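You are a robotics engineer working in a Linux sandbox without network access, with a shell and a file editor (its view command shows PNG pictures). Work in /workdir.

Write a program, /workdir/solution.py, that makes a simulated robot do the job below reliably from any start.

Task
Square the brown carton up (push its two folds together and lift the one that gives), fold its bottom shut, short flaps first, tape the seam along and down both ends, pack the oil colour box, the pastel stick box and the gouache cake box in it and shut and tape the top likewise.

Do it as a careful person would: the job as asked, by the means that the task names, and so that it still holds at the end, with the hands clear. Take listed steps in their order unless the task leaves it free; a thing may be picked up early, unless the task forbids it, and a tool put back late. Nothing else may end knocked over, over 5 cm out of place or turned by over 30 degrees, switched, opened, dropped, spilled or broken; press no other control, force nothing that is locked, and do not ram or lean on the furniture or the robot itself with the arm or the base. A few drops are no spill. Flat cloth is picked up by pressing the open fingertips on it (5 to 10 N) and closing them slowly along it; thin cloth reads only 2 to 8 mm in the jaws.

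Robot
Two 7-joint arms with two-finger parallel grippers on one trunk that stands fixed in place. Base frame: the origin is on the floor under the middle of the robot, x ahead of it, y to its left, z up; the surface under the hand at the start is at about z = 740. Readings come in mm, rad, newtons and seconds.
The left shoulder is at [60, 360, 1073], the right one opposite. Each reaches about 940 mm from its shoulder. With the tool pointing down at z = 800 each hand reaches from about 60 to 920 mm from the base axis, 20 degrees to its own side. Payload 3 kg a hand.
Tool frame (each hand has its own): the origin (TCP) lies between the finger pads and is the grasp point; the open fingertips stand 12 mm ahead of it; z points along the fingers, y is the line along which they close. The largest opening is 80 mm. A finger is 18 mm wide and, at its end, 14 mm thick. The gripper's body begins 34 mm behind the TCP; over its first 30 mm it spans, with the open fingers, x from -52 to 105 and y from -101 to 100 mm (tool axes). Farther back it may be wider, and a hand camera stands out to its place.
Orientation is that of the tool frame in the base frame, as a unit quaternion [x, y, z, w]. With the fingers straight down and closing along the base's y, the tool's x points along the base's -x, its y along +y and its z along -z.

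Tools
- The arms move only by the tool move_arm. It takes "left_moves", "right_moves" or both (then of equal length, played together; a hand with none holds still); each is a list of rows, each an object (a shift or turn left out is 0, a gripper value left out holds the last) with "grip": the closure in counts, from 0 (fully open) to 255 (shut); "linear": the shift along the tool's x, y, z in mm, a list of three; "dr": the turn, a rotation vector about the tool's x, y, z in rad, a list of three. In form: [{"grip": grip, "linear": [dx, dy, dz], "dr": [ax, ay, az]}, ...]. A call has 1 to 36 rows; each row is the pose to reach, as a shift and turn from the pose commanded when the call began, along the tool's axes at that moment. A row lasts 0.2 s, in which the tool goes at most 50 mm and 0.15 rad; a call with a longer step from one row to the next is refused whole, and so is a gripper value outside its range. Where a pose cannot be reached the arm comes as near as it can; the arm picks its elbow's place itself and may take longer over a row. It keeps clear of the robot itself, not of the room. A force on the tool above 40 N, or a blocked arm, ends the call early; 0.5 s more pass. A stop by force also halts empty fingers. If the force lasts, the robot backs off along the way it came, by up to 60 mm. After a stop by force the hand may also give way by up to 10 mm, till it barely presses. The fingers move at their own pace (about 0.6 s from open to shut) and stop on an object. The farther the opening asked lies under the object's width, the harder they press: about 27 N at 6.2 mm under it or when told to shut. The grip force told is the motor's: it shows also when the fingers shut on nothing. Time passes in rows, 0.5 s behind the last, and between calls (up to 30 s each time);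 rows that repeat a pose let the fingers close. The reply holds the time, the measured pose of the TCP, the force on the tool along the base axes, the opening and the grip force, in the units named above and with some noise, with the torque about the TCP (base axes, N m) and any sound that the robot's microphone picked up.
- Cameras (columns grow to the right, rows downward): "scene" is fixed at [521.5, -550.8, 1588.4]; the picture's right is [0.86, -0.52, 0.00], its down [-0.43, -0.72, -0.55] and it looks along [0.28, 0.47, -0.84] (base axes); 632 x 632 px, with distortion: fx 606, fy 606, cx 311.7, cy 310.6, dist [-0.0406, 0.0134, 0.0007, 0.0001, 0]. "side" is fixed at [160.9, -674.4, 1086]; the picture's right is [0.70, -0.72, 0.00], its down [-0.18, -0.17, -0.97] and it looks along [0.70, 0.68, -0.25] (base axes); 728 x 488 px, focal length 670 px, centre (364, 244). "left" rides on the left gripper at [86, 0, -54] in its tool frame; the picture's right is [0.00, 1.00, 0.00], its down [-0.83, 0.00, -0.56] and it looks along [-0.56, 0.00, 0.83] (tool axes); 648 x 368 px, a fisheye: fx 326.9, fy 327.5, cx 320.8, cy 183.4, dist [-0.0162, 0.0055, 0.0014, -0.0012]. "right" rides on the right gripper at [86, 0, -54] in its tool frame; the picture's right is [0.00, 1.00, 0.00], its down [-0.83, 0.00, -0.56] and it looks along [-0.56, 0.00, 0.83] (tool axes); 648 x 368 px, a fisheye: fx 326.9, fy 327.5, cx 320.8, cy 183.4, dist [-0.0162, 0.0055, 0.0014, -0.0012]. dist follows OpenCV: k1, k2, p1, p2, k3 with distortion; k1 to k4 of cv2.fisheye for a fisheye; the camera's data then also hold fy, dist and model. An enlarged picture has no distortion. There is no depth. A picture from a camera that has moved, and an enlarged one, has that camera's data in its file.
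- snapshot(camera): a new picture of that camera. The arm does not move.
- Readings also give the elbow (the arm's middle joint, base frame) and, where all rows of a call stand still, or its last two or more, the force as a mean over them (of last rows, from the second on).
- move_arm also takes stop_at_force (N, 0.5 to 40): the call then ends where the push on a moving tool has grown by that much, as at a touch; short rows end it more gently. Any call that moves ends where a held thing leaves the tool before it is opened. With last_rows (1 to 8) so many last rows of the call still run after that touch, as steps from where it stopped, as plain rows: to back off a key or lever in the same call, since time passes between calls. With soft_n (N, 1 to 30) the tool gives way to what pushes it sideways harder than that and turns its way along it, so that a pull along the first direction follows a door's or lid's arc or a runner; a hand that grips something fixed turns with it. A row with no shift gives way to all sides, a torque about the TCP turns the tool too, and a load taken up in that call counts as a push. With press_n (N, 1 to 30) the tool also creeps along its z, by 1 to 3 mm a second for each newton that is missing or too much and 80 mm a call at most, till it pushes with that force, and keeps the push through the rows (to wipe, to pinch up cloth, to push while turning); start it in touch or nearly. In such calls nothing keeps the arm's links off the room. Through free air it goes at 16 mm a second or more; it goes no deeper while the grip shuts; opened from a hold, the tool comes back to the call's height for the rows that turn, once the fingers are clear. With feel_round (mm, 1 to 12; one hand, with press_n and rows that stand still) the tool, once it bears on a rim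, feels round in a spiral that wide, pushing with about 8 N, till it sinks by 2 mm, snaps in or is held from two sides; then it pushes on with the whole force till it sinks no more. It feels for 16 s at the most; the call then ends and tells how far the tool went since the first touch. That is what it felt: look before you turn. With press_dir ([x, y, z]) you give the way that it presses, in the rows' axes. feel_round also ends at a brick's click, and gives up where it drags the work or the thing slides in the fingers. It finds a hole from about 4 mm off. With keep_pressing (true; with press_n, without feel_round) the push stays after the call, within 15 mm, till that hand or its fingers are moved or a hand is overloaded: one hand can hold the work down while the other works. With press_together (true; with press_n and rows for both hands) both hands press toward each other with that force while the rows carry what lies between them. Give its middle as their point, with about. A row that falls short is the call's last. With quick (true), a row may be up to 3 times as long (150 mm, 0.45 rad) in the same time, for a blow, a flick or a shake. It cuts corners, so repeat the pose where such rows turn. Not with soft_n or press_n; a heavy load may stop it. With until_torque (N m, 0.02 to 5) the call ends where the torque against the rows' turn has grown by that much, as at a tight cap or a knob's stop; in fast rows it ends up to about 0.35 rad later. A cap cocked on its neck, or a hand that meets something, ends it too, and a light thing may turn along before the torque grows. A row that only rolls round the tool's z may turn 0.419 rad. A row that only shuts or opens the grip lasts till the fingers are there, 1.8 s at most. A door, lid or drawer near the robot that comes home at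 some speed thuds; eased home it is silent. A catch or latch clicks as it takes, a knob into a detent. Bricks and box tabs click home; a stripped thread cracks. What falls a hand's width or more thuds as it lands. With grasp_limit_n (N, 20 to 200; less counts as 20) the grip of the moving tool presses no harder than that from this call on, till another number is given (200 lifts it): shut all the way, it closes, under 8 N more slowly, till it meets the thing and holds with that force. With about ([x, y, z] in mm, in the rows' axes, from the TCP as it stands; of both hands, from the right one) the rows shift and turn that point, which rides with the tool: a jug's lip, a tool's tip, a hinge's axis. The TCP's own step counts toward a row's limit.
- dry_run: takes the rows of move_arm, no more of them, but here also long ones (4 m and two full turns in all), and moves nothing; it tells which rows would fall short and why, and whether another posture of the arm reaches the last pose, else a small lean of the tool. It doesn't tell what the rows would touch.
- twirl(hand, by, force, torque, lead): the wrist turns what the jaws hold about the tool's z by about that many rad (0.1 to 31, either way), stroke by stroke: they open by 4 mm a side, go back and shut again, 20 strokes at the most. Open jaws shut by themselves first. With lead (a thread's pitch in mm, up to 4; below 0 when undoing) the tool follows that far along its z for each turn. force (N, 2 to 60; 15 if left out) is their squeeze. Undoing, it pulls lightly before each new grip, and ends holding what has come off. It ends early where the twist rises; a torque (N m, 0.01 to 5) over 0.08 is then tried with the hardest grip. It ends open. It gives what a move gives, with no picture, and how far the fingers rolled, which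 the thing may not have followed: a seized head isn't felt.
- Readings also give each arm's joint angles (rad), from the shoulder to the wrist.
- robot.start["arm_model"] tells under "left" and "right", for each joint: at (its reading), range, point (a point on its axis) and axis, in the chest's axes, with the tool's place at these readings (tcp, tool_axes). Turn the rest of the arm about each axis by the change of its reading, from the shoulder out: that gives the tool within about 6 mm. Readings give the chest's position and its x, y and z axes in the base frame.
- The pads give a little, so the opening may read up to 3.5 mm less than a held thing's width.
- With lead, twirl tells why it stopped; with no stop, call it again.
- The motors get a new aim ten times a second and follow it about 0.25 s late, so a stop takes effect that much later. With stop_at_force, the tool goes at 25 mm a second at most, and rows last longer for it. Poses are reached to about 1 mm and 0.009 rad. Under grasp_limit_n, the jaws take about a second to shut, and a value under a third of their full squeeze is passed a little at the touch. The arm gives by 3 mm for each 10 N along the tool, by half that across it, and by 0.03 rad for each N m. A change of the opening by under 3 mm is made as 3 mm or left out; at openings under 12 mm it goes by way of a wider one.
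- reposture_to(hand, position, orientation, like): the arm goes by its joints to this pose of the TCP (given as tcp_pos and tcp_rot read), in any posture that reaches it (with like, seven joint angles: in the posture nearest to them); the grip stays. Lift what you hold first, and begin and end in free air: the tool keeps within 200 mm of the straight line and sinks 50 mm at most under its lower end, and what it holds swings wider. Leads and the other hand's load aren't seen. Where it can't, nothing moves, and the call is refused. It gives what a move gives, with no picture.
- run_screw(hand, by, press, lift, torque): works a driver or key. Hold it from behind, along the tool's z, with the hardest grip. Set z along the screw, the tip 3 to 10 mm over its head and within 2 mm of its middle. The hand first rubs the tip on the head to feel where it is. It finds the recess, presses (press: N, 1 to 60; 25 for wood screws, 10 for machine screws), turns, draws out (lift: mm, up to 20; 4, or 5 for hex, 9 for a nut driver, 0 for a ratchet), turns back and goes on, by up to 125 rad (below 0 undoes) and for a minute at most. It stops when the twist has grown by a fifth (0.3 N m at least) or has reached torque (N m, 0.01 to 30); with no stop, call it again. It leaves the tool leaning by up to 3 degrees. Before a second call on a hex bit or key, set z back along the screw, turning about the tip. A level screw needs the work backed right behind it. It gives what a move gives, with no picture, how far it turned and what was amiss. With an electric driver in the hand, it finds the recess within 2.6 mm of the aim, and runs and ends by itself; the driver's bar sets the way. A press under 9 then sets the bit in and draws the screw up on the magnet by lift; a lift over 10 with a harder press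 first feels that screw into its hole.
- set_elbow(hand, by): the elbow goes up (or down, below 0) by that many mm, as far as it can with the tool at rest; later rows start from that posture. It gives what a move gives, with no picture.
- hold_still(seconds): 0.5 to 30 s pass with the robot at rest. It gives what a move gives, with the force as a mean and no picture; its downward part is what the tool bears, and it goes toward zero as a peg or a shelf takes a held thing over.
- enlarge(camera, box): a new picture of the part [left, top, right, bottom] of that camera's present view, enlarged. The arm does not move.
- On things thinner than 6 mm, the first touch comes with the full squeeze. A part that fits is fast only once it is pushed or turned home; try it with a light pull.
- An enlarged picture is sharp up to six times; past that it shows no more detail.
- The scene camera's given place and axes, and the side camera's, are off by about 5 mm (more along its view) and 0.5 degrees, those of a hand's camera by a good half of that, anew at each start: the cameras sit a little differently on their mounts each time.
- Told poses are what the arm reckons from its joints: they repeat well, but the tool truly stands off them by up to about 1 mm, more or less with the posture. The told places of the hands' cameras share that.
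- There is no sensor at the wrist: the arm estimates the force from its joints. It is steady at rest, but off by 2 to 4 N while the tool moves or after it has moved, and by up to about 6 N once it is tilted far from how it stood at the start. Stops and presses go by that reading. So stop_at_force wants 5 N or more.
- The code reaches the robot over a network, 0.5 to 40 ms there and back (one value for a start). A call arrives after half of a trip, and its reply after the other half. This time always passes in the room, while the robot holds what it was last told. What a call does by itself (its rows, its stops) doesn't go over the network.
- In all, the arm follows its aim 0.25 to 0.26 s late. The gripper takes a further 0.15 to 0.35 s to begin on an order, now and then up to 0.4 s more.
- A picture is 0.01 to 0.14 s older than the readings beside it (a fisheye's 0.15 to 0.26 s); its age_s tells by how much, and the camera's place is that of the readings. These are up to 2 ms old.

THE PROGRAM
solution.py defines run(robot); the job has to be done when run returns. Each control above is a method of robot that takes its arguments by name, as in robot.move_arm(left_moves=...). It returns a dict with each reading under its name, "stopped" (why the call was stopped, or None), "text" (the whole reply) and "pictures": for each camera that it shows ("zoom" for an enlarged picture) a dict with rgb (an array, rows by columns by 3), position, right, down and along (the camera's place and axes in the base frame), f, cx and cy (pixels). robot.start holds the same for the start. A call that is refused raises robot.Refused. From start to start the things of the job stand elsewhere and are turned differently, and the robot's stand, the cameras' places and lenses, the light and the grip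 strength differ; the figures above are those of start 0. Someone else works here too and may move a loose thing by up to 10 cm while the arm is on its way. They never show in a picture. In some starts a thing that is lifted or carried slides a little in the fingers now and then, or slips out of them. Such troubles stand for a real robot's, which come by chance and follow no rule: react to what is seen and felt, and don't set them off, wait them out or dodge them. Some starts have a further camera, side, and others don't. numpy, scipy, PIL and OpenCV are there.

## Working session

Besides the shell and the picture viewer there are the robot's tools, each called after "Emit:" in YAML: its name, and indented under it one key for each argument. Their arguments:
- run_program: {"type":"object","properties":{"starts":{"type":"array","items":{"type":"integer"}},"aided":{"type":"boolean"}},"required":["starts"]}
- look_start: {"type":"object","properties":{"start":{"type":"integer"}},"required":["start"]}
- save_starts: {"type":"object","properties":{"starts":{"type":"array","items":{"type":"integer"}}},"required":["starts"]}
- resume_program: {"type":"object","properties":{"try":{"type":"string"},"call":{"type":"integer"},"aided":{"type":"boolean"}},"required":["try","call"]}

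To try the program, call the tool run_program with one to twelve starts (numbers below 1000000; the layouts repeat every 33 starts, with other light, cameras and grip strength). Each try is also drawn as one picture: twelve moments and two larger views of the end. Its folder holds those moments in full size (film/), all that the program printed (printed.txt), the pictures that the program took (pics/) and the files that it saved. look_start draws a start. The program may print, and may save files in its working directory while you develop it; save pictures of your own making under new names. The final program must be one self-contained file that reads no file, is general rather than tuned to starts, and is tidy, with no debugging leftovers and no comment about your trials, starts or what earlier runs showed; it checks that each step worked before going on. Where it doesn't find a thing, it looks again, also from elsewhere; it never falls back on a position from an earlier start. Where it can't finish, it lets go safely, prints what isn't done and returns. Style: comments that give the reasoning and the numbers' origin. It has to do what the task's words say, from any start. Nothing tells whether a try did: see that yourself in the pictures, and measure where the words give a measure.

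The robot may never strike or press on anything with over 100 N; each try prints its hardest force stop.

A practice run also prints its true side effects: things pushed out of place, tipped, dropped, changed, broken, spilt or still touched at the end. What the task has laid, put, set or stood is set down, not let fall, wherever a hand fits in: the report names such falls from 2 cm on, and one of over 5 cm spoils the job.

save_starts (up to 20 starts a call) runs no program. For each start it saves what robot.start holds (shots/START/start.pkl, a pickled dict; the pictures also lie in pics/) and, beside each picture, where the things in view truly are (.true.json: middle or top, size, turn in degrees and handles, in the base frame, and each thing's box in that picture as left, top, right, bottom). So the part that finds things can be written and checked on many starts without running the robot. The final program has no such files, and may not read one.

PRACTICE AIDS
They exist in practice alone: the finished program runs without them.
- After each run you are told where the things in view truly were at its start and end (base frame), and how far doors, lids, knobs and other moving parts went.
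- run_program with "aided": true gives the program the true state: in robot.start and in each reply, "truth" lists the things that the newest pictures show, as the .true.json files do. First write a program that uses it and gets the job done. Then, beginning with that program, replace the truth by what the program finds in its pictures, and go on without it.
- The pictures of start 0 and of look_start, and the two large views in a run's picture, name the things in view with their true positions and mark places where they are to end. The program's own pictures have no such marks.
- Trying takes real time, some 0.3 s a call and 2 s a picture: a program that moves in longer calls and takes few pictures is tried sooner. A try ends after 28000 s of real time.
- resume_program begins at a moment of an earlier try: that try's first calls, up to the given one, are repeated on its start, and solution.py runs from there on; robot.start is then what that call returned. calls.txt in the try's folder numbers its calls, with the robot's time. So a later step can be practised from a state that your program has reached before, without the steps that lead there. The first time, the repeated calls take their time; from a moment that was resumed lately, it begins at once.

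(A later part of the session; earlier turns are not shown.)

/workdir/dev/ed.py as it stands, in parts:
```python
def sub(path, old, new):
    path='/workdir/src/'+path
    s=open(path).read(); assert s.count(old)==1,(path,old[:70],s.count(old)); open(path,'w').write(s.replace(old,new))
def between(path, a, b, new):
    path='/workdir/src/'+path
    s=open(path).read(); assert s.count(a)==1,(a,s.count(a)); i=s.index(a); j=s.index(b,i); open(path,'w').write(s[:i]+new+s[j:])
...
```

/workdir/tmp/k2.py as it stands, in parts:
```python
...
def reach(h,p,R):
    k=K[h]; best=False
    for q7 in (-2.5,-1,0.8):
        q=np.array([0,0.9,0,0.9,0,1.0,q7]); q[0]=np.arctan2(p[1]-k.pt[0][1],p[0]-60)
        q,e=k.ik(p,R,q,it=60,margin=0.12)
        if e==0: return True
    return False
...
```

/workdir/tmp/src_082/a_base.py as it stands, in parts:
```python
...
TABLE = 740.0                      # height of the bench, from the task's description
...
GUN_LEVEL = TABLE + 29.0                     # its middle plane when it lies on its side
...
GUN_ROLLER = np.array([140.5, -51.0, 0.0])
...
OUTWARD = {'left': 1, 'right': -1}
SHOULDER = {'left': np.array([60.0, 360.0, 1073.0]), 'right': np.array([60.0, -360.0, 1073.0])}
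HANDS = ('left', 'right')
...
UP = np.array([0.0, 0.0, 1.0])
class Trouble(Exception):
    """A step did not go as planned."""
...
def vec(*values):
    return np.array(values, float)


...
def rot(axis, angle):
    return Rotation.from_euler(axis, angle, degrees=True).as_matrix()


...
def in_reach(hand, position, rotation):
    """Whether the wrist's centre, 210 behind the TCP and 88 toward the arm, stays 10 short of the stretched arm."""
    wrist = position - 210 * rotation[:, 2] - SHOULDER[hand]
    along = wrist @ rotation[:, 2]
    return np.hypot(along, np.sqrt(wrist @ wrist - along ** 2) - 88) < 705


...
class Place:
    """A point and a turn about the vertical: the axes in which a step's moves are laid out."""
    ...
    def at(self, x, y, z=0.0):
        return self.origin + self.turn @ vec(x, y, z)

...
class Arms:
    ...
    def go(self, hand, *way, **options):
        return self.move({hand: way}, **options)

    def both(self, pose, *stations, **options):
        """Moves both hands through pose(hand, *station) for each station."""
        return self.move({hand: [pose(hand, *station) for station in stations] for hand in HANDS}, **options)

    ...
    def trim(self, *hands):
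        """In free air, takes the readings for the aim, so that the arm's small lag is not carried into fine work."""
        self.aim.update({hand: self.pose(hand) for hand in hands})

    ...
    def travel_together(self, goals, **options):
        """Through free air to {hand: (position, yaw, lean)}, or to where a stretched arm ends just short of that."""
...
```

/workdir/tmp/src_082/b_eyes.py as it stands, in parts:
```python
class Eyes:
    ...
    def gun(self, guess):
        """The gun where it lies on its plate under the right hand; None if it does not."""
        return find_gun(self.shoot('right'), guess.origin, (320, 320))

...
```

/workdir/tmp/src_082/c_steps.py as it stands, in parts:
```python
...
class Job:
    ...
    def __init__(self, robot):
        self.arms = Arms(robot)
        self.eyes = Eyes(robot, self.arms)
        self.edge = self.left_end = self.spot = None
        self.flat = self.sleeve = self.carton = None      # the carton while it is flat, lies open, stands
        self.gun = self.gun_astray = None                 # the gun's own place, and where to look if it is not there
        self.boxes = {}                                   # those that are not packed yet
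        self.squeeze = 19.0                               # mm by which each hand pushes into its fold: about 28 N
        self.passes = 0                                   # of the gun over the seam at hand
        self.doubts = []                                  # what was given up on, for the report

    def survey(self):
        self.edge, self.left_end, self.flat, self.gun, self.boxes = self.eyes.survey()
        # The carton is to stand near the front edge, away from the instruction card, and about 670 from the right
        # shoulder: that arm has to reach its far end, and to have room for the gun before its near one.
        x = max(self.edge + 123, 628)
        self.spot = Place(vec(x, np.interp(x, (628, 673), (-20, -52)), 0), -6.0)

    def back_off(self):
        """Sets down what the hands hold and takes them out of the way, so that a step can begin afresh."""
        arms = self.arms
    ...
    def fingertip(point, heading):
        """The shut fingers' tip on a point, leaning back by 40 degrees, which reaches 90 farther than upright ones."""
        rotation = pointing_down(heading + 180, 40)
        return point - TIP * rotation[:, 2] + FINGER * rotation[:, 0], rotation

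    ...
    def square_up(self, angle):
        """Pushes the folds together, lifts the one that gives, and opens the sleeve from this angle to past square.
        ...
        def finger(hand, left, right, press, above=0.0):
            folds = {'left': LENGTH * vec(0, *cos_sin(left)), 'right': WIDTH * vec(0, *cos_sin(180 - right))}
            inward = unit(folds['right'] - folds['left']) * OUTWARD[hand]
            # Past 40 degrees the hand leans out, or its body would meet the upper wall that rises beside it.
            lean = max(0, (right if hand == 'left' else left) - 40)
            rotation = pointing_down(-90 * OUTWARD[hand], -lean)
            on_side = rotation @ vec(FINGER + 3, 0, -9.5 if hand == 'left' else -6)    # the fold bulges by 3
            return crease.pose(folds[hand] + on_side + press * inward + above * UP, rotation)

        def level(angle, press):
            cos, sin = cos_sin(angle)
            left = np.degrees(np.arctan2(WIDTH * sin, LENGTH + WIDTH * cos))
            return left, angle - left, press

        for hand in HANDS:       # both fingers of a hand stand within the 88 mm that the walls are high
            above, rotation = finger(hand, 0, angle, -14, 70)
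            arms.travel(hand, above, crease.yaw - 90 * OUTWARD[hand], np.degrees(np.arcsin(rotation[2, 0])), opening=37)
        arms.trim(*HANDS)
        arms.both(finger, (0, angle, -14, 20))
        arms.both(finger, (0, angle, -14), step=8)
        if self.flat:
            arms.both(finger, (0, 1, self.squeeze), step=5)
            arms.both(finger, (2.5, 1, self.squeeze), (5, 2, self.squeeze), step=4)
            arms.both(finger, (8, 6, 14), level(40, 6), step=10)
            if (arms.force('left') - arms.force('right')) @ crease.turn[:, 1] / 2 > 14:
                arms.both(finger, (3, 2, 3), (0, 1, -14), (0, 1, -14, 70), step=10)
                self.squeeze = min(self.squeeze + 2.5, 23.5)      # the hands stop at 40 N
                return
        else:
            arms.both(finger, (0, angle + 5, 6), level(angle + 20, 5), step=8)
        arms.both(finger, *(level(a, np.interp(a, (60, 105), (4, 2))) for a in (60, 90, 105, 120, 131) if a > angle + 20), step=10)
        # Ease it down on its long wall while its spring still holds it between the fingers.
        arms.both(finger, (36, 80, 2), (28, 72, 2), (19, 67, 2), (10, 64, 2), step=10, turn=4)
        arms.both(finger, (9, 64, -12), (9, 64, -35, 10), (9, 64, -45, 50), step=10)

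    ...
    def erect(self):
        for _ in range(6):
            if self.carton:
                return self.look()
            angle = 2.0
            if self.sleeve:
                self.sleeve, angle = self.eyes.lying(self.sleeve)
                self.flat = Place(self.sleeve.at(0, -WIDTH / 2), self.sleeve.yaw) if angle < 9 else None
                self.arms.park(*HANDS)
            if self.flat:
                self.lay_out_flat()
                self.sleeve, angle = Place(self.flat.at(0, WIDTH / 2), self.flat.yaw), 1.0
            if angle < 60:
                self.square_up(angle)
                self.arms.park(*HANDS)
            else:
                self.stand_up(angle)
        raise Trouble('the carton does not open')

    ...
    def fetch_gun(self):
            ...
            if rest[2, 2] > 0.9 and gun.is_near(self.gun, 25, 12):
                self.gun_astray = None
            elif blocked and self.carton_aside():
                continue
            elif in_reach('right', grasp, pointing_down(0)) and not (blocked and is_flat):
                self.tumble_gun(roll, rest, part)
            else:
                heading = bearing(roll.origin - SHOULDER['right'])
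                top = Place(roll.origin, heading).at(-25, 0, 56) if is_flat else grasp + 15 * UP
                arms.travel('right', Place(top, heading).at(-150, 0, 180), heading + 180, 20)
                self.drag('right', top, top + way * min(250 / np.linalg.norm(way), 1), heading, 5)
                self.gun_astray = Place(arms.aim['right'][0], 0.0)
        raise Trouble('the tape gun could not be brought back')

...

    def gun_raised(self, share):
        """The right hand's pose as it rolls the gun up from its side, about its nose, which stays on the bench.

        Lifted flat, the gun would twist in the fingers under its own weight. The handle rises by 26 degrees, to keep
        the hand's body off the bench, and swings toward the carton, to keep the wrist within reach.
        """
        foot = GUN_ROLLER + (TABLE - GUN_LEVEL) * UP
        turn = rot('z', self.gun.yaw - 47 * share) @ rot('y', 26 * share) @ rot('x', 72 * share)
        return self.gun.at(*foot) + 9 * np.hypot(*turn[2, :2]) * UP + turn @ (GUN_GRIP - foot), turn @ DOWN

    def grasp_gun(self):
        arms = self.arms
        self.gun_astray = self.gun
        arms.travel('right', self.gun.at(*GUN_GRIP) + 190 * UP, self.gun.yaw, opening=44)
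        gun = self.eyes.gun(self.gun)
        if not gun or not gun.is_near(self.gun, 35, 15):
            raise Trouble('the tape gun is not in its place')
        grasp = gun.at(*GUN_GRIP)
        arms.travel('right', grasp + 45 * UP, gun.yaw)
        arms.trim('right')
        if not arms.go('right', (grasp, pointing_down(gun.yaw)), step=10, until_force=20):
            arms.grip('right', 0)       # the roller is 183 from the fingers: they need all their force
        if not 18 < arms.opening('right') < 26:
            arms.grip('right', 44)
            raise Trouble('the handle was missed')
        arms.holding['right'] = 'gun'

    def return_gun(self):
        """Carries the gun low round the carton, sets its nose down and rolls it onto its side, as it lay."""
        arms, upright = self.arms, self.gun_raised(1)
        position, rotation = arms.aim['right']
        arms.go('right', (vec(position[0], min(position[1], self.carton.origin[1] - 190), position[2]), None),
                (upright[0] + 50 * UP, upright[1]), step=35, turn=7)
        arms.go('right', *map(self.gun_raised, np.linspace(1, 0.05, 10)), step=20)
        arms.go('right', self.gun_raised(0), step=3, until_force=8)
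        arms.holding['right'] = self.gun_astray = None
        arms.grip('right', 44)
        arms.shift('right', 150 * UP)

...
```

```bash
cd /workdir; cat dev/ed.py; python3 - <<'E'
exec(open('/workdir/dev/ed.py').read())
sub(C,"""        self.edge = self.left_end = self.spot = None
""","""        self.edge = self.left_end = self.spot = self.ready = None
""")
sub(C,"""(-20, -52)), 0), -6.0)
""","""(-20, -52)), 0), -6.0)
        # The gun is raised and laid down here. If it slips it topples about 200 onward, which is still within reach.
        self.ready = Place(vec(max(self.edge + 90, 640), -470, GUN_LEVEL), 10.0)
""")
sub(C,"""            # Past 40 degrees the hand leans out, or its body would meet the upper wall that rises beside it.
            lean = max(0, (right if hand == 'left' else left) - 40)
""","""            # Past 40 degrees the hand leans out, or its body would meet the upper wall that rises beside it.
            # Down at the bench it leans by 6 at most, which keeps its camera above the boxes.
            own, other = (left, right) if hand == 'left' else (right, left)
            lean = np.clip(other - 40, 0, 6 + 2 * own)
""")
sub(C,"""    def gun_raised(self, share):
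""","""    def gun_raised(self, share, place=None):
""")
sub(C,"""        foot = GUN_ROLLER + (TABLE - GUN_LEVEL) * UP
        turn = rot('z', self.gun.yaw - 47 * share) @ rot('y', 26 * share) @ rot('x', 72 * share)
        return self.gun.at(*foot) +""","""        place, foot = place or self.ready, GUN_ROLLER + (TABLE - GUN_LEVEL) * UP
        turn = rot('z', place.yaw - 47 * share) @ rot('y', 26 * share) @ rot('x', 72 * share)
        return place.at(*foot) +""")
sub(C,"""        arms.holding['right'] = 'gun'

""","""        arms.holding['right'] = 'gun'
        arms.go('right', self.gun_raised(0.05, gun), self.gun_raised(0.05), step=25)

""")
sub(C,"""sets its nose down and rolls it onto its side, as it lay.""","""sets its nose down, rolls it onto its side and slides it home.""")
sub(C,"""np.linspace(1, 0.05, 10)), step=20)
        arms.go('right', self.gun_raised(0), step=3, until_force=8)""","""np.linspace(1, 0.05, 10)), self.gun_raised(0.05, self.gun), step=20)
        arms.go('right', self.gun_raised(0, self.gun), step=3, until_force=8)""")
sub(C,"""                top = Place(roll.origin, heading).at(-25, 0, 56) if is_flat else grasp + 15 * UP
""","""                if is_flat:               # by the roll, its near rim or the handle, whichever the finger gets to
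                    tops = [Place(roll.origin, heading).at(-near, 0, 56) for near in (25, 45)] + [grasp + 18 * UP]
                else:
                    tops = [Place(grasp, heading).at(-near, 0, 15) for near in (0, 10, 20)]
                top = next((top for top in tops if in_reach('right', *self.fingertip(top, heading))),
                           min(tops, key=lambda top: np.linalg.norm(top - SHOULDER['right'])))
""")
E
grep -n "gun_raised" src/c_steps.py; dev/callat 083:404 square_up; dev/callat 083:396 hold_seam
```

```text
def sub(path, old, new):
    path='/workdir/src/'+path
    s=open(path).read(); assert s.count(old)==1,(path,old[:70],s.count(old)); open(path,'w').write(s.replace(old,new))
def between(path, a, b, new):
    path='/workdir/src/'+path
    s=open(path).read(); assert s.count(a)==1,(a,s.count(a)); i=s.index(a); j=s.index(b,i); open(path,'w').write(s[:i]+new+s[j:])
A,B,EY,C,D='a_base.py','b_sight.py','b_eyes.py','c_steps.py','d_run.py'
636:    def gun_raised(self, share, place=None):
662:        arms.go('right', self.gun_raised(0.05, gun), self.gun_raised(0.05), step=25)
666:        arms, upright = self.arms, self.gun_raised(1)
670:        arms.go('right', *map(self.gun_raised, np.linspace(1, 0.05, 10)), self.gun_raised(0.05, self.gun), step=20)
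671:        arms.go('right', self.gun_raised(0, self.gun), step=3, until_force=8)
725:        arms.go('right', *map(self.gun_raised, np.linspace(0.1, 1, 10)), step=20)
runs/083_start404 t=124.4 221.0 262.6 303.2
82 121.9 s move_arm
83 124.4 s move_arm
84 126.7 s move_arm
--
137 218.5 s move_arm
138 221.0 s move_arm
139 222.6 s move_arm
--
157 260.1 s move_arm
158 262.6 s move_arm
159 264.1 s move_arm
--
177 300.7 s move_arm
178 303.2 s move_arm
179 304.8 s move_arm
runs/083_start396 t=326.5 574.0
201 325.5 s move_arm
202 326.5 s hold_still
203 326.6 s snapshot
--
337 573.0 s move_arm
338 574.0 s hold_still
339 574.1 s snapshot
```

```bash
cd /workdir; dev/m && python3 dev/mock.py 063_start18 2>&1 | tail -4; G=42 E=550 python3 dev/mock.py 063_start18 2>&1 | tail -4; dev/m erect
```

```text
The carton is packed, shut and taped.

mock ended t 840 calls 457
The carton is packed, shut and taped.
('left', 'put_in', 1767, 'f') 701
('right', 'crease_short_flap', 1306, 'f') 701
mock ended t 860 calls 462
```

Emit:
resume_program:
  try: "083_start404"
  call: 83
  aided: true

```text
start 404: the program ran to its end; ended at 378 s after 138 calls; force stops 2, the hardest at 65 N; side effects: none; picture: runs/084_start404/film.png
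truly, at the start (base frame, mm): brown carton middle [712.0, -82.0, 742.0], turned -97.0 degrees; oil colour box middle [571.0, 147.0, 755.0], turned -160.0 degrees; brown carton inside top [670.0, -77.0, 818.0], turned -97.0 degrees; pastel stick box middle [812.0, 109.0, 753.0], turned -66.0 degrees; gouache cake box middle [739.0, 258.0, 751.0], turned 153.0 degrees; brown carton back bottom flap middle [607.0, -220.0, 751.0], turned to 0.0 degrees (shut 90.0, open 0.0); brown carton right bottom flap middle [606.0, -255.0, 744.0], turned to -0.0 degrees (shut 90.0, open 0.0); brown carton back wall middle [693.0, -231.0, 751.0], turned to 178.0 degrees (shut 90.0, open 0.0); brown carton right wall middle [688.0, -266.0, 744.0], turned to 2.0 degrees (shut 90.0, open 0.0); brown carton left bottom flap middle [635.0, -37.0, 748.0], turned to 0.0 degrees (shut 90.0, open 0.0); brown carton back top flap middle [778.0, -242.0, 751.0], turned to 0.0 degrees (shut 90.0, open 0.0); brown carton front bottom flap middle [627.0, -71.0, 742.0], turned to 0.0 degrees (shut 90.0, open 0.0); red tape gun middle [704.0, -416.0, 769.0], turned 10.0 degrees; brown carton left wall middle [717.0, -47.0, 748.0], turned to 2.0 degrees (shut 90.0, open 0.0); brown carton front top flap middle [798.0, -93.0, 742.0], turned to 0.0 degrees (shut 90.0, open 0.0); brown carton left top flap middle [798.0, -58.0, 748.0], turned to 0.0 degrees (shut 90.0, open 0.0)
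truly, at the end (base frame, mm): brown carton middle [636.0, 37.0, 864.0], turned -171.0 degrees; oil colour box middle [585.0, 269.0, 755.0], turned -174.0 degrees; brown carton inside top [648.0, -39.0, 906.0], turned -171.0 degrees; pastel stick box middle [705.0, 355.0, 753.0], turned 0.0 degrees; gouache cake box middle [729.0, 256.0, 751.0], turned 180.0 degrees; brown carton back bottom flap middle [616.0, -116.0, 950.0], turned to -0.4 degrees (shut 90.0, open 0.0); brown carton front bottom flap middle [636.0, 37.0, 950.0], turned to 0.0 degrees (shut 90.0, open 0.0); brown carton right bottom flap middle [516.0, -56.0, 946.0], turned to 0.0 degrees (shut 90.0, open 0.0); brown carton left bottom flap middle [737.0, -23.0, 946.0], turned to 0.1 degrees (shut 90.0, open 0.0); brown carton back wall middle [616.0, -116.0, 864.0], turned to 106.8 degrees (shut 90.0, open 0.0); brown carton right wall middle [516.0, -56.0, 864.0], turned to 73.2 degrees (shut 90.0, open 0.0); brown carton left wall middle [737.0, -23.0, 864.0], turned to 73.2 degrees (shut 90.0, open 0.0); brown carton back top flap middle [616.0, -116.0, 778.0], turned to -0.1 degrees (shut 90.0, open 0.0); brown carton front top flap middle [636.0, 37.0, 778.0], turned to 0.1 degrees (shut 90.0, open 0.0); brown carton right top flap middle [516.0, -56.0, 782.0], turned to 0.0 degrees (shut 90.0, open 0.0); brown carton left top flap middle [737.0, -23.0, 782.0], turned to 0.1 degrees (shut 90.0, open 0.0)
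truly, parts that move: brown carton back bottom flap turns from 90 (shut) to 0 (open) degrees: 0 at the start, -1.9 to 1.3 on the way, -0.4 at the end; brown carton right bottom flap turns from 90 (shut) to 0 (open) degrees: -0 at the start, -0 to -0 on the way, 0 at the end; brown carton back wall turns from 90 (shut) to 0 (open) degrees: 178 at the start, 48.3 to 178 on the way, 106.8 at the end; brown carton right wall turns from 90 (shut) to 0 (open) degrees: 2 at the start, 2 to 131.7 on the way, 73.2 at the end; brown carton left bottom flap turns from 90 (shut) to 0 (open) degrees: 0 at the start, 0 to 0.1 on the way, 0.1 at the end; brown carton back top flap turns from 90 (shut) to 0 (open) degrees: 0 at the start, -0.1 to 0 on the way, -0.1 at the end; brown carton front bottom flap turns from 90 (shut) to 0 (open) degrees: 0 at the start, 0 to 0 on the way, 0 at the end; brown carton left wall turns from 90 (shut) to 0 (open) degrees: 2 at the start, 2 to 131.7 on the way, 73.2 at the end
restored square_up mismatch 0.7
While squaring the carton up: stopped in row 2 (left hand): the force on the tool passed its limit at 65 N (the readings are from after the stop); the commanded pose is now the measured one
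While squaring the carton up: stopped in row 3 (left hand): the force on the tool passed its limit at 40 N (the readings are from after the stop); the commanded pose is now the measured one
```

```bash
cd /workdir; dev/lg 084 "square_up|lying" 50 200 | sed 's/ b [-0 ]* t [-0 nan]*//; s/o3[67].[0-9]g[0-9]m[0-9]*//g'; ls runs/084_start404/film runs/084_start404/pics | head -50
```

```text
 # 1 lying[2] [654.3 86. -0.1 49.7] ERR [-3.7 0. -0.1]
136.6 square_up:1206 L[653.8 221.5 816.7]F[-1.9 -0.3 -0.8] C[658 86 742] y-90.0 t0 phi50
139.1 square_up:1206 R[653.6 -144.3 938.6]F[0.4 1.6 1.3] C[658 86 742] y-90.0 t0 phi50
140.2 square_up:1208 L[655.5 221.9 783.5]F[1.3 0.3 0.5] R[654. -146.5 901.9]F[0.8 1.2 0.4] C[658 86 742] y-90.0 t0 phi50stopped in row 2 (left hand): the fo
 # 2 lying[2] [653.2 84.4 -0.4 54.3] ERR [-4.8 -1.6 -0.4]
163.2 square_up:1206 L[653.1 220.7 816.5]F[-0.3 -1.1 1.9] C[658 86 742] y-90.0 t0 phi50
165.6 square_up:1206 R[651.9 -137.6 948.2]F[0.4 0.2 1.5] C[658 86 742] y-90.0 t0 phi50
166.5 square_up:1208 L[654.3 220.4 766.7]F[1.2 0.7 -0.8] R[652. -138.7 895.3]F[0.6 2.4 2.7] C[658 86 742] y-90.0 t0 phi50
167.6 square_up:1209 L[655.3 220.4 753.5]F[-1.9 0.3 14.9] R[651.3 -139.1 875.3]F[-0.3 0.7 2.] C[658 86 742] y-90.0 t0 phi50
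171.8 square_up:1219 L[654.2 175.2 857.5]F[0.3 -0.9 -0.7] R[651. -139.1 854.7]F[1.4 1.8 2.] C[656 80 742] y-90.0 t0 phi39
175.1 square_up:1220 L[653.9 148.8 890.1]F[1.9 -0.9 -0.7] R[653.2 -41.8 897.7]F[0.2 0.4 1.6] C[656 80 742] y-90.0 t0 phi39
178.4 square_up:1222 L[653.5 204.6 785.3]F[-0.5 -0.5 -0.8] R[652.3 -102.6 882.9]F[-0.3 2.2 1.5] C[656 80 742] y-90.0 t0 phi39
180.9 square_up:1223 L[654.5 249.3 815.9]F[0.9 -0.3 -1.9] R[651.5 -147.1 948.2]F[-0.5 1.3 1.3] C[656 80 742] y-90.0 t0 phi39
 # == square_up at t=180.9
 # 3 lying[2] [650.9 78. -0.5 44.7] ERR [-5.1 -2. -0.5]
203.3 square_up:1206 L[652.1 214.7 817.5]F[-0.3 -0.1 -0.3] C[656 80 742] y-90.0 t0 phi39
205.6 square_up:1206 R[648.4 -164.3 928.8]F[0.4 0.4 2.2] C[656 80 742] y-90.0 t0 phi39
206.5 square_up:1208 L[652.1 213.9 767.1]F[0.1 -0.7 0.1] R[648.9 -163.9 879.7]F[0.1 0.5 2.3] C[656 80 742] y-90.0 t0 phi39
207.7 square_up:1209 L[653. 214.1 753.4]F[-3.8 1.8 13.2] R[648.5 -164. 858.7]F[-0.8 0.8 -0.6] C[656 80 742] y-90.0 t0 phi39
211.6 square_up:1219 L[651.9 174. 847.3]F[0. 1. -1.4] R[648.6 -155.2 843.7]F[0.1 1. 1.8] C[655 71 744] y-90.0 t1 phi35
215.2 square_up:1220 L[651.4 141.6 890.2]F[0.4 -1.3 -1.1] R[650.7 -47.8 898.3]F[0.7 0.4 0.7] C[655 71 742] y-90.0 t0 phi38
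218.5 square_up:1222 L[652.3 197.9 785.2]F[-1. -1.7 -1.9] R[649.5 -108.3 883.7]F[1. 1.1 1.] C[655 71 742] y-90.0 t0 phi38
221.0 square_up:1223 L[652.2 243.1 816.2]F[0.6 -0.3 -0.1] R[649.2 -152.8 948.4]F[-0.3 1.8 0.8] C[655 71 742] y-90.0 t0 phi38
 # == square_up at t=221.0
 # 4 lying[2] [648.7 69.8 -0.7 44.9] ERR [-6.3 -1.2 -0.7]
242.0 square_up:1206 L[650.3 205. 817.9]F[-0.9 -1.7 0.4] C[655 71 742] y-90.0 t0 phi38
245.2 square_up:1206 R[645.9 -172.3 929.1]F[0.1 0.2 1.2] C[655 71 742] y-90.0 t0 phi38
246.9 square_up:1208 L[650.8 206.1 767.4]F[-0.3 0.5 -0.8] R[645.2 -171.5 880.4]F[0.4 0.5 1.4] C[655 71 742] y-90.0 t0 phi38
248.1 square_up:1209 L[651.6 206.3 753.3]F[-0.1 -0.5 -0.5] R[645.4 -171.3 865.8]F[0.6 1.8 0.7] C[655 71 742] y-90.0 t0 phi38stopped in row 3 (left hand): the f
 # 5 lying[2] [647.6 69.5 -0.5 45.1] ERR [-7.4 -1.5 -0.5]
271.9 square_up:1206 L[648.8 206.4 818.3]F[-1.1 -0.2 -0.8] C[655 71 742] y-90.0 t0 phi38
275.0 square_up:1206 R[645.8 -172.4 930.7]F[1.3 2. 0.4] C[655 71 742] y-90.0 t0 phi38
276.7 square_up:1208 L[648.1 204.7 767.4]F[-0.7 0.7 -0.9] R[645.3 -171.8 879.3]F[0.4 1.3 1.7] C[655 71 742] y-90.0 t0 phi38
277.9 square_up:1209 L[648.9 204.5 753.4]F[-3.6 1.6 12.8]o38.0g2m59 R[644.9 -171.5 859.7]F[1.4 0.2 1.6] C[655 71 742] y-90.0 t0 phi38
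281.8 square_up:1219 L[647.9 163.5 847.6]F[-0.4 -0.2 -0.8] R[645.2 -163.5 844.2]F[-0.3 1. 2.] C[654 58 742] y-90.0 t0 phi34
285.5 square_up:1220 L[648.4 132.2 891.1]F[0.7 -1.3 -2.5] R[646.3 -55.2 897.2]F[0.3 0. 0.8] C[654 59 742] y-90.0 t0 phi38
288.8 square_up:1222 L[647.9 187.8 785.6]F[-0.5 -1.1 -0.4] R[646. -116. 882.]F[0. 1.2 1.2] C[654 59 742] y-90.0 t0 phi38
291.4 square_up:1223 L[648.1 233.2 816.2]F[0.8 -0.9 -1.4] R[645.1 -161. 948.2]F[-0.4 1. 0.9] C[654 59 742] y-90.0 t0 phi38
 # == square_up at t=291.4
 # 6 lying[2] [653.4 58.3 -0.7 39.7] ERR [-0.6 -0.7 -0.7]
314.1 square_up:1206 L[652.9 193.6 817.8]F[0.2 -0.1 0.7] C[654 59 742] y-90.0 t0 phi38
316.5 square_up:1206 R[650. -191.3 918.3]F[-0.4 1.1 1.2] C[654 59 742] y-90.0 t0 phi38
317.6 square_up:1208 L[656. 193.7 769.5]F[0.3 0.1 -0.2] R[650.4 -193.8 868.3]F[0.8 -0.1 0.9] C[654 59 742] y-90.0 t0 phi38
318.8 square_up:1209 L[655.9 193.8 752.7]F[-2.7 0.8 6.3] R[650.3 -193.4 849.2]F[0.9 1. 2.1] C[654 59 742] y-90.0 t0 phi38
322.5 square_up:1219 L[655.7 159.3 842.5]F[0.2 6. 1.] R[651.8 -184.2 840.4]F[0. -7.6 6.1] C[655 50 786] y-90.0 t24 phi59
326.2 square_up:1220 L[655.3 124.8 893.2]F[0.2 3.5 2.2] R[653.1 -68.2 903.8]F[-3.2 -0.9 10.6] C[655 29 816] y-90.0 t43 phi132
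329.6 square_up:1222 L[655.7 179.1 787.1]F[2.3 4.4 0.7] R[652.5 -130.2 887.7]F[0.1 -3.8 9.] C[655 58 761] y-90.0 t10 phi73
332.1 square_up:1223 L[656.6 222.7 816.7]F[-0.7 -1.3 -0.9] R[650.4 -173.2 949.4]F[0. -0.4 -0.2] C[655 60 742] y-90.0 t0 phi66
 # == square_up at t=332.1
 # 7 lying[2] [652.9 60.2 -0.2 65.6] ERR [-2.1 0.2 -0.2]
runs/084_start404/film:
00_0s.png
01_27s.png
02_46s.png
03_70s.png
04_91s.png
05_111s.png
06_142s.png
07_168s.png
08_212s.png
09_263s.png
10_309s.png
11_378s.png

runs/084_start404/pics:
107_left.json
107_left.png
108_right.json
108_right.png
127_left.json
127_left.png
128_right.json
128_right.png
152_left.json
152_left.png
153_right.json
153_right.png
175_left.json
175_left.png
176_right.json
176_right.png
195_left.json
195_left.png
196_right.json
196_right.png
219_left.json
219_left.png
220_right.json
220_right.png
241_left.json
241_left.png
242_right.json
242_right.png
260_left.json
260_left.png
261_right.json
261_right.png
```

View /workdir/runs/084_start404/film.png

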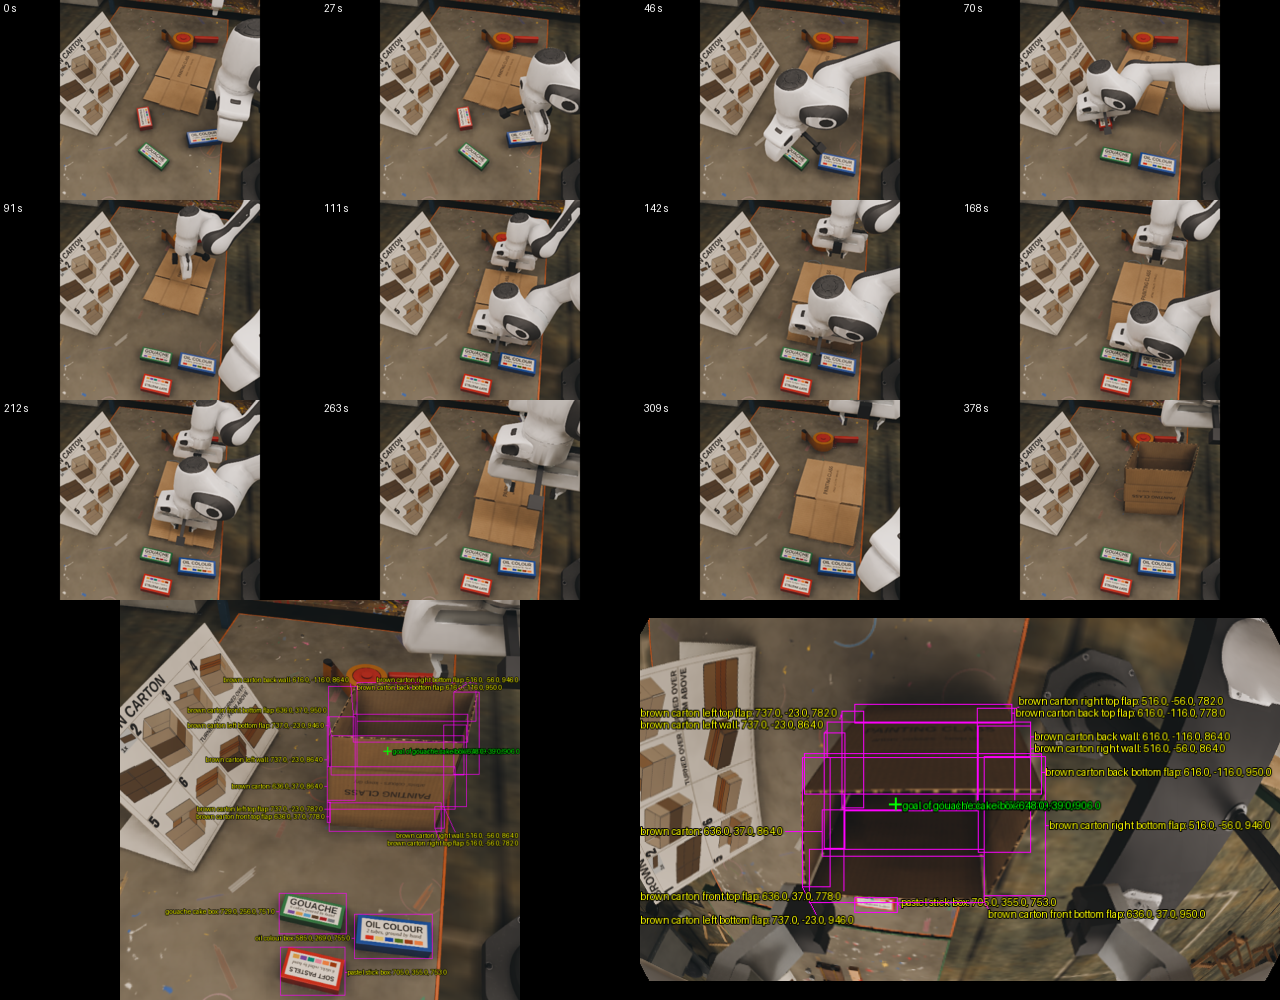

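```bash
cd /workdir; python3 - <<'E'
exec(open('/workdir/dev/ed.py').read())
sub(C,"""            # Down at the bench it leans by 6 at most, which keeps its camera above the boxes.
            own, other = (left, right) if hand == 'left' else (right, left)
            lean = np.clip(other - 40, 0, 6 + 2 * own)
""","""            # Down at the bench it cannot: its fingertip would dig in, and its camera come down on the boxes.
            own, other = (left, right) if hand == 'left' else (right, left)
            lean = np.clip(other - 40, 0, 3 * own)
""")
between(C,"""        for hand in HANDS:       # both fingers of a hand stand""","""        if self.flat:
            arms.both(finger, (0, 1, self.squeeze)""","""        beside = -14 if self.flat else -6       # a sleeve that has sprung back lies nearer to the boxes
        # Both fingers of a hand stand within the 88 mm that the short walls are high.
        arms.travel_together({hand: (finger(hand, 0, angle, beside, 70)[0], crease.yaw - 90 * OUTWARD[hand], 0)
                              for hand in HANDS}, opening=37)
        arms.trim(*HANDS)
        arms.both(finger, (0, angle, beside, 40))
        if arms.both(finger, (0, angle, beside, 5), step=8, until_force=12):
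            raise Trouble('the fingers came down on something, not beside the folds')
        arms.both(finger, (0, angle, beside), step=2.5)
""")
sub(C,"""            arms.both(finger, (0, angle + 5, 6), level(angle + 20, 5), step=8)""","""            arms.both(finger, (0, angle, 5), (0, angle + 5, 6), level(angle + 20, 5), step=8)""")
sub(C,"""                self.square_up(angle)
""","""                self.square_up(max(angle - 3, 1))       # a finger that is too low still meets the raised fold
""")
E
sed -n '/def square_up/,/def stand_up/p' src/c_steps.py; dev/m && python3 dev/mock.py 063_start18 2>&1 | tail -3;  dev/m erect
```

```text
    def square_up(self, angle):
        """Pushes the folds together, lifts the one that gives, and opens the sleeve from this angle to past square.

        A crease springs back to about half of its largest bend, so the sleeve is opened far past 90. For that it
        rests on its lower middle crease as a diamond; its two lower walls rise by `left` and `right` degrees.
        """
        arms = self.arms
        crease = Place(self.sleeve.at(0, -LENGTH / 2, 3.5), self.sleeve.yaw)

        def finger(hand, left, right, press, above=0.0):
            folds = {'left': LENGTH * vec(0, *cos_sin(left)), 'right': WIDTH * vec(0, *cos_sin(180 - right))}
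            inward = unit(folds['right'] - folds['left']) * OUTWARD[hand]
            # Past 40 degrees the hand leans out, or its body would meet the upper wall that rises beside it.
            # Down at the bench it cannot: its fingertip would dig in, and its camera come down on the boxes.
            own, other = (left, right) if hand == 'left' else (right, left)
            lean = np.clip(other - 40, 0, 3 * own)
            rotation = pointing_down(-90 * OUTWARD[hand], -lean)
            on_side = rotation @ vec(FINGER + 3, 0, -9.5 if hand == 'left' else -6)    # the fold bulges by 3
            return crease.pose(folds[hand] + on_side + press * inward + above * UP, rotation)

        def level(angle, press):
            cos, sin = cos_sin(angle)
            left = np.degrees(np.arctan2(WIDTH * sin, LENGTH + WIDTH * cos))
            return left, angle - left, press

        beside = -14 if self.flat else -6       # a sleeve that has sprung back lies nearer to the boxes
        # Both fingers of a hand stand within the 88 mm that the short walls are high.
        arms.travel_together({hand: (finger(hand, 0, angle, beside, 70)[0], crease.yaw - 90 * OUTWARD[hand], 0)
                              for hand in HANDS}, opening=37)
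        arms.trim(*HANDS)
        arms.both(finger, (0, angle, beside, 40))
        if arms.both(finger, (0, angle, beside, 5), step=8, until_force=12):
            raise Trouble('the fingers came down on something, not beside the folds')
        arms.both(finger, (0, angle, beside), step=2.5)
        if self.flat:
            arms.both(finger, (0, 1, self.squeeze), step=5)
            arms.both(finger, (2.5, 1, self.squeeze), (5, 2, self.squeeze), step=4)
            arms.both(finger, (8, 6, 14), level(40, 6), step=10)
            if (arms.force('left') - arms.force('right')) @ crease.turn[:, 1] / 2 > 14:
                arms.both(finger, (3, 2, 3), (0, 1, -14), (0, 1, -14, 70), step=10)
                self.squeeze = min(self.squeeze + 2.5, 23.5)      # the hands stop at 40 N
                return
        else:
            arms.both(finger, (0, angle, 5), (0, angle + 5, 6), level(angle + 20, 5), step=8)
        arms.both(finger, *(level(a, np.interp(a, (60, 105), (4, 2))) for a in (60, 90, 105, 120, 131) if a > angle + 20), step=10)
        # Ease it down on its long wall while its spring still holds it between the fingers.
        arms.both(finger, (36, 80, 2), (28, 72, 2), (19, 67, 2), (10, 64, 2), step=10, turn=4)
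        arms.both(finger, (9, 64, -12), (9, 64, -35, 10), (9, 64, -45, 50), step=10)

    def stand_up(self, angle):
The carton is packed, shut and taped.

mock ended t 839 calls 457
```

Emit:
resume_program:
  try: "083_start404"
  call: 83
  aided: true

```text
start 404: the program ran to its end; ended at 389 s after 157 calls; force stops 1, the hardest at 40 N; side effects: none; picture: runs/085_start404/film.png
truly, at the start (base frame, mm): brown carton middle [712.0, -82.0, 742.0], turned -97.0 degrees; oil colour box middle [571.0, 147.0, 755.0], turned -160.0 degrees; brown carton inside top [670.0, -77.0, 818.0], turned -97.0 degrees; pastel stick box middle [812.0, 109.0, 753.0], turned -66.0 degrees; gouache cake box middle [739.0, 258.0, 751.0], turned 153.0 degrees; brown carton back bottom flap middle [607.0, -220.0, 751.0], turned to 0.0 degrees (shut 90.0, open 0.0); brown carton right bottom flap middle [606.0, -255.0, 744.0], turned to -0.0 degrees (shut 90.0, open 0.0); brown carton back wall middle [693.0, -231.0, 751.0], turned to 178.0 degrees (shut 90.0, open 0.0); brown carton right wall middle [688.0, -266.0, 744.0], turned to 2.0 degrees (shut 90.0, open 0.0); brown carton left bottom flap middle [635.0, -37.0, 748.0], turned to 0.0 degrees (shut 90.0, open 0.0); brown carton back top flap middle [778.0, -242.0, 751.0], turned to 0.0 degrees (shut 90.0, open 0.0); brown carton front bottom flap middle [627.0, -71.0, 742.0], turned to 0.0 degrees (shut 90.0, open 0.0); red tape gun middle [704.0, -416.0, 769.0], turned 10.0 degrees; brown carton left wall middle [717.0, -47.0, 748.0], turned to 2.0 degrees (shut 90.0, open 0.0); brown carton front top flap middle [798.0, -93.0, 742.0], turned to 0.0 degrees (shut 90.0, open 0.0);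 brown carton left top flap middle [798.0, -58.0, 748.0], turned to 0.0 degrees (shut 90.0, open 0.0)
truly, at the end (base frame, mm): brown carton middle [660.0, 203.0, 742.0], turned -90.0 degrees; oil colour box middle [582.0, 339.0, 755.0], turned -178.0 degrees; brown carton inside top [618.0, 203.0, 818.0], turned -90.0 degrees; pastel stick box middle [707.0, 383.0, 753.0], turned -2.0 degrees; gouache cake box middle [729.0, 336.0, 751.0], turned 178.0 degrees; brown carton left bottom flap middle [578.0, 246.0, 778.0], turned to 0.7 degrees (shut 90.0, open 0.0); brown carton left wall middle [660.0, 247.0, 779.0], turned to 26.3 degrees (shut 90.0, open 0.0); red tape gun middle [704.0, -416.0, 769.0], turned 10.0 degrees; brown carton front bottom flap middle [574.0, 203.0, 742.0], turned to 0.0 degrees (shut 90.0, open 0.0); brown carton left top flap middle [743.0, 247.0, 779.0], turned to 0.3 degrees (shut 90.0, open 0.0); brown carton back bottom flap middle [575.0, 68.0, 812.0], turned to 0.0 degrees (shut 90.0, open 0.0)
truly, parts that move: brown carton back bottom flap turns from 90 (shut) to 0 (open) degrees: 0 at the start, 0 to 0 on the way, 0 at the end; brown carton right bottom flap turns from 90 (shut) to 0 (open) degrees: -0 at the start, -0 to -0 on the way, -0 at the end; brown carton back wall turns from 90 (shut) to 0 (open) degrees: 178 at the start, 124.9 to 178 on the way, 153.7 at the end; brown carton right wall turns from 90 (shut) to 0 (open) degrees: 2 at the start, 2 to 55.1 on the way, 26.3 at the end; brown carton left bottom flap turns from 90 (shut) to 0 (open) degrees: 0 at the start, 0 to 0.9 on the way, 0.7 at the end; brown carton back top flap turns from 90 (shut) to 0 (open) degrees: 0 at the start, 0 to 0 on the way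, 0 at the end; brown carton front bottom flap turns from 90 (shut) to 0 (open) degrees: 0 at the start, 0 to 0 on the way, 0 at the end; brown carton left wall turns from 90 (shut) to 0 (open) degrees: 2 at the start, 2 to 55.1 on the way, 26.3 at the end
restored square_up mismatch 0.7
While squaring the carton up: the fingers came down on something, not beside the folds
While squaring the carton up: the fingers came down on something, not beside the folds
While squaring the carton up: the fingers came down on something, not beside the folds
While squaring the carton up: the fingers came down on something, not beside the folds
While squaring the carton up: the fingers came down on something, not beside the folds
While squaring the carton up: the fingers came down on something, not beside the folds
While squaring the carton up: the fingers came down on something, not beside the folds
While squaring the carton up: the fingers came down on something, not beside the folds
Not done: squaring the carton up; shutting and taping its bottom; turning it over; packing the boxes; shutting and taping its top; putting the tape gun back.
```

```bash
cd /workdir; grep -E "square_up:|lying\[|lay_out|flat\[" runs/085_start404/log.txt | head -26 | sed 's/  */ /g; s/\[ /[/g; s/ b [-0 ]* t [-0 nan]*//; s/o3[67].[0-9]g[0-9]m[0-9]*//g' | cut -c1-190
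```

```text
 # 1 lying[2] [654.8 85.8 -0.2 49.7] ERR [-3.2 -0.2 -0.2]
138.1 square_up:1206 L[654.3 213.5 820.7]F[0.4 0. 0.1] R[653.7 -144.3 930.2]F[0.3 0.9 1.5] C[658 86 742] y-90.0 t0 phi50
139.0 square_up:1209 L[656.5 213.6 791.2]F[0.3 -0.8 0.5] R[653.9 -144.5 901.4]F[0.2 1.6 1. ] C[658 86 742] y-90.0 t0 phi50
140.9 square_up:1210 L[656.1 213.1 756.6]F[0.1 -1.3 0.9] R[653.7 -144.2 866.5]F[1.2 1.7 2.4] C[658 86 742] y-90.0 t0 phi50
141.8 square_up:1212 L[656. 213.3 752.8]F[-1.1 1.3 2.1] R[654. -144.2 861.2]F[0.8 1.4 2.2] C[658 86 742] y-90.0 t0 phi50
145.8 square_up:1222 L[655.7 179.7 850.2]F[-0.2 -1.4 -0.8] R[653.7 -145.6 846.9]F[0.1 0.7 1.6] C[658 82 742] y-90.0 t0 phi54
149.2 square_up:1223 L[655.2 149.8 890.7]F[2.6 -0.4 -0.9] R[654.5 -39.4 898.6]F[0.3 0.5 1.5] C[660 155 742] y-90.0 t0 phi55 b -0 1 0 0 t -0 0 0 0 
152.6 square_up:1225 L[655.6 206. 786.4]F[1.7 -0.4 -0.2] R[654. -99.6 883.9]F[-0.8 2.1 1.5] C[660 203 742] y-90.0 t0 phi13 b -0 1 0 0 t -0 0 0 0 
155.1 square_up:1226 L[655.9 249.9 816.4]F[0.1 -0.1 -1.3] R[654.2 -144.5 950.1]F[0.4 -0.3 1.2] C[660 203 742] y-90.0 t0 phi26 b -0 1 0 0 t -0 0 0 0 
 # 2 lying[2] [661.4 202.6 0.2 25. ] ERR [1.4 -0.4 0.2]
181.2 square_up:1206 L[660.8 332. 821.5]F[-0.6 -1.4 -0.2] R[662.4 -64.7 877.2]F[-0.5 1.2 0.8] C[660 203 742] y-90.0 t0 phi26 b -0 1 0 0 t -0 0 0 0 
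182.8 square_up:1209 L[660.7 330.5 791.8]F[0.1 -2.1 -0.1] R[662.2 -63.6 846.6]F[0. 1.1 2.8] C[660 203 742] y-90.0 t0 phi26 b -0 1 0 0 t -0 0 0 0 
184.3 square_up:1210 L[661.9 330.3 782.1]F[-1.2 -0.7 8.8] R[661.4 -63.4 831.4]F[-1.4 0.7 1.1] C[660 203 742] y-90.0 t0 phi26 b -0 1 0 0 t -0 0 0 0 stopped in row 4 (left hand): the force on 
 # 3 lying[2] [658.7 201.9 0.5 26.8] ERR [-1.3 -1.1 0.5]
208.7 square_up:1206 L[656.5 330.2 821.3]F[-0.1 0.2 0.2] R[662.5 -63.2 880. ]F[0.7 0. 1.9] C[660 203 742] y-90.0 t0 phi26 b -0 1 0 0 t -0 0 0 0 
209.6 square_up:1209 L[657.9 329.1 792.7]F[0.3 -0.5 -0.5] R[661. -63. 851.4]F[1.1 0.6 1.3] C[660 203 742] y-90.0 t0 phi26 b -0 1 0 0 t -0 0 0 0 
211.1 square_up:1210 L[657.9 329.2 782.5]F[-0.7 0.5 5.4] R[660.5 -63.4 836.9]F[1.1 2.1 0.9] C[660 203 742] y-90.0 t0 phi26 b -0 1 0 0 t -0 0 0 0 stopped in row 4 (left hand): the force on th
 # 4 lying[2] [659. 202.2 0.4 26.8] ERR [-1. -0.8 0.4]
236.1 square_up:1206 L[658. 329.7 821.9]F[0.5 -1. -0.6] R[661.1 -63.6 881.5]F[0.7 0.8 1.2] C[660 203 742] y-90.0 t0 phi26 b -0 1 0 0 t -0 0 0 0 
237.0 square_up:1209 L[658.5 330.7 792.6]F[0.2 1.6 -0.2] R[660.6 -62.9 850.4]F[-0.5 1.1 0.4] C[660 203 742] y-90.0 t0 phi26 b -0 1 0 0 t -0 0 0 0 
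238.5 square_up:1210 L[659.3 329.8 782.3]F[-0.1 0.5 6.3] R[659.9 -63.5 834.9]F[0.4 1. 1.3] C[660 203 742] y-90.0 t0 phi26 b -0 1 0 0 t -0 0 0 0 stopped in row 4 (left hand): the force on the
 # 5 lying[2] [658.8 201.8 0.3 27. ] ERR [-1.2 -1.2 0.3]
264.7 square_up:1206 L[656.9 329.9 821.2]F[-0.5 -0.9 -0.3] R[660.5 -63.7 882.2]F[0.4 0.7 1.1] C[660 203 742] y-90.0 t0 phi26 b -0 1 0 0 t -0 0 0 0 
266.2 square_up:1209 L[658.1 330.1 792.7]F[0. 0.8 -0.5] R[661.6 -62.3 851.2]F[0.9 1.6 1.2] C[660 203 742] y-90.0 t0 phi26 b -0 1 0 0 t -0 0 0 0 
267.7 square_up:1210 L[658.5 330.1 782.5]F[-1.7 0.6 1.4] R[661.4 -62.4 836.4]F[0. 0.8 1.7] C[660 203 742] y-90.0 t0 phi26 b -0 1 0 0 t -0 0 0 0 stopped in row 3 (left hand): the force on the
 # 6 lying[2] [658.9 202.1 0.4 27. ] ERR [-1.1 -0.9 0.4]
```

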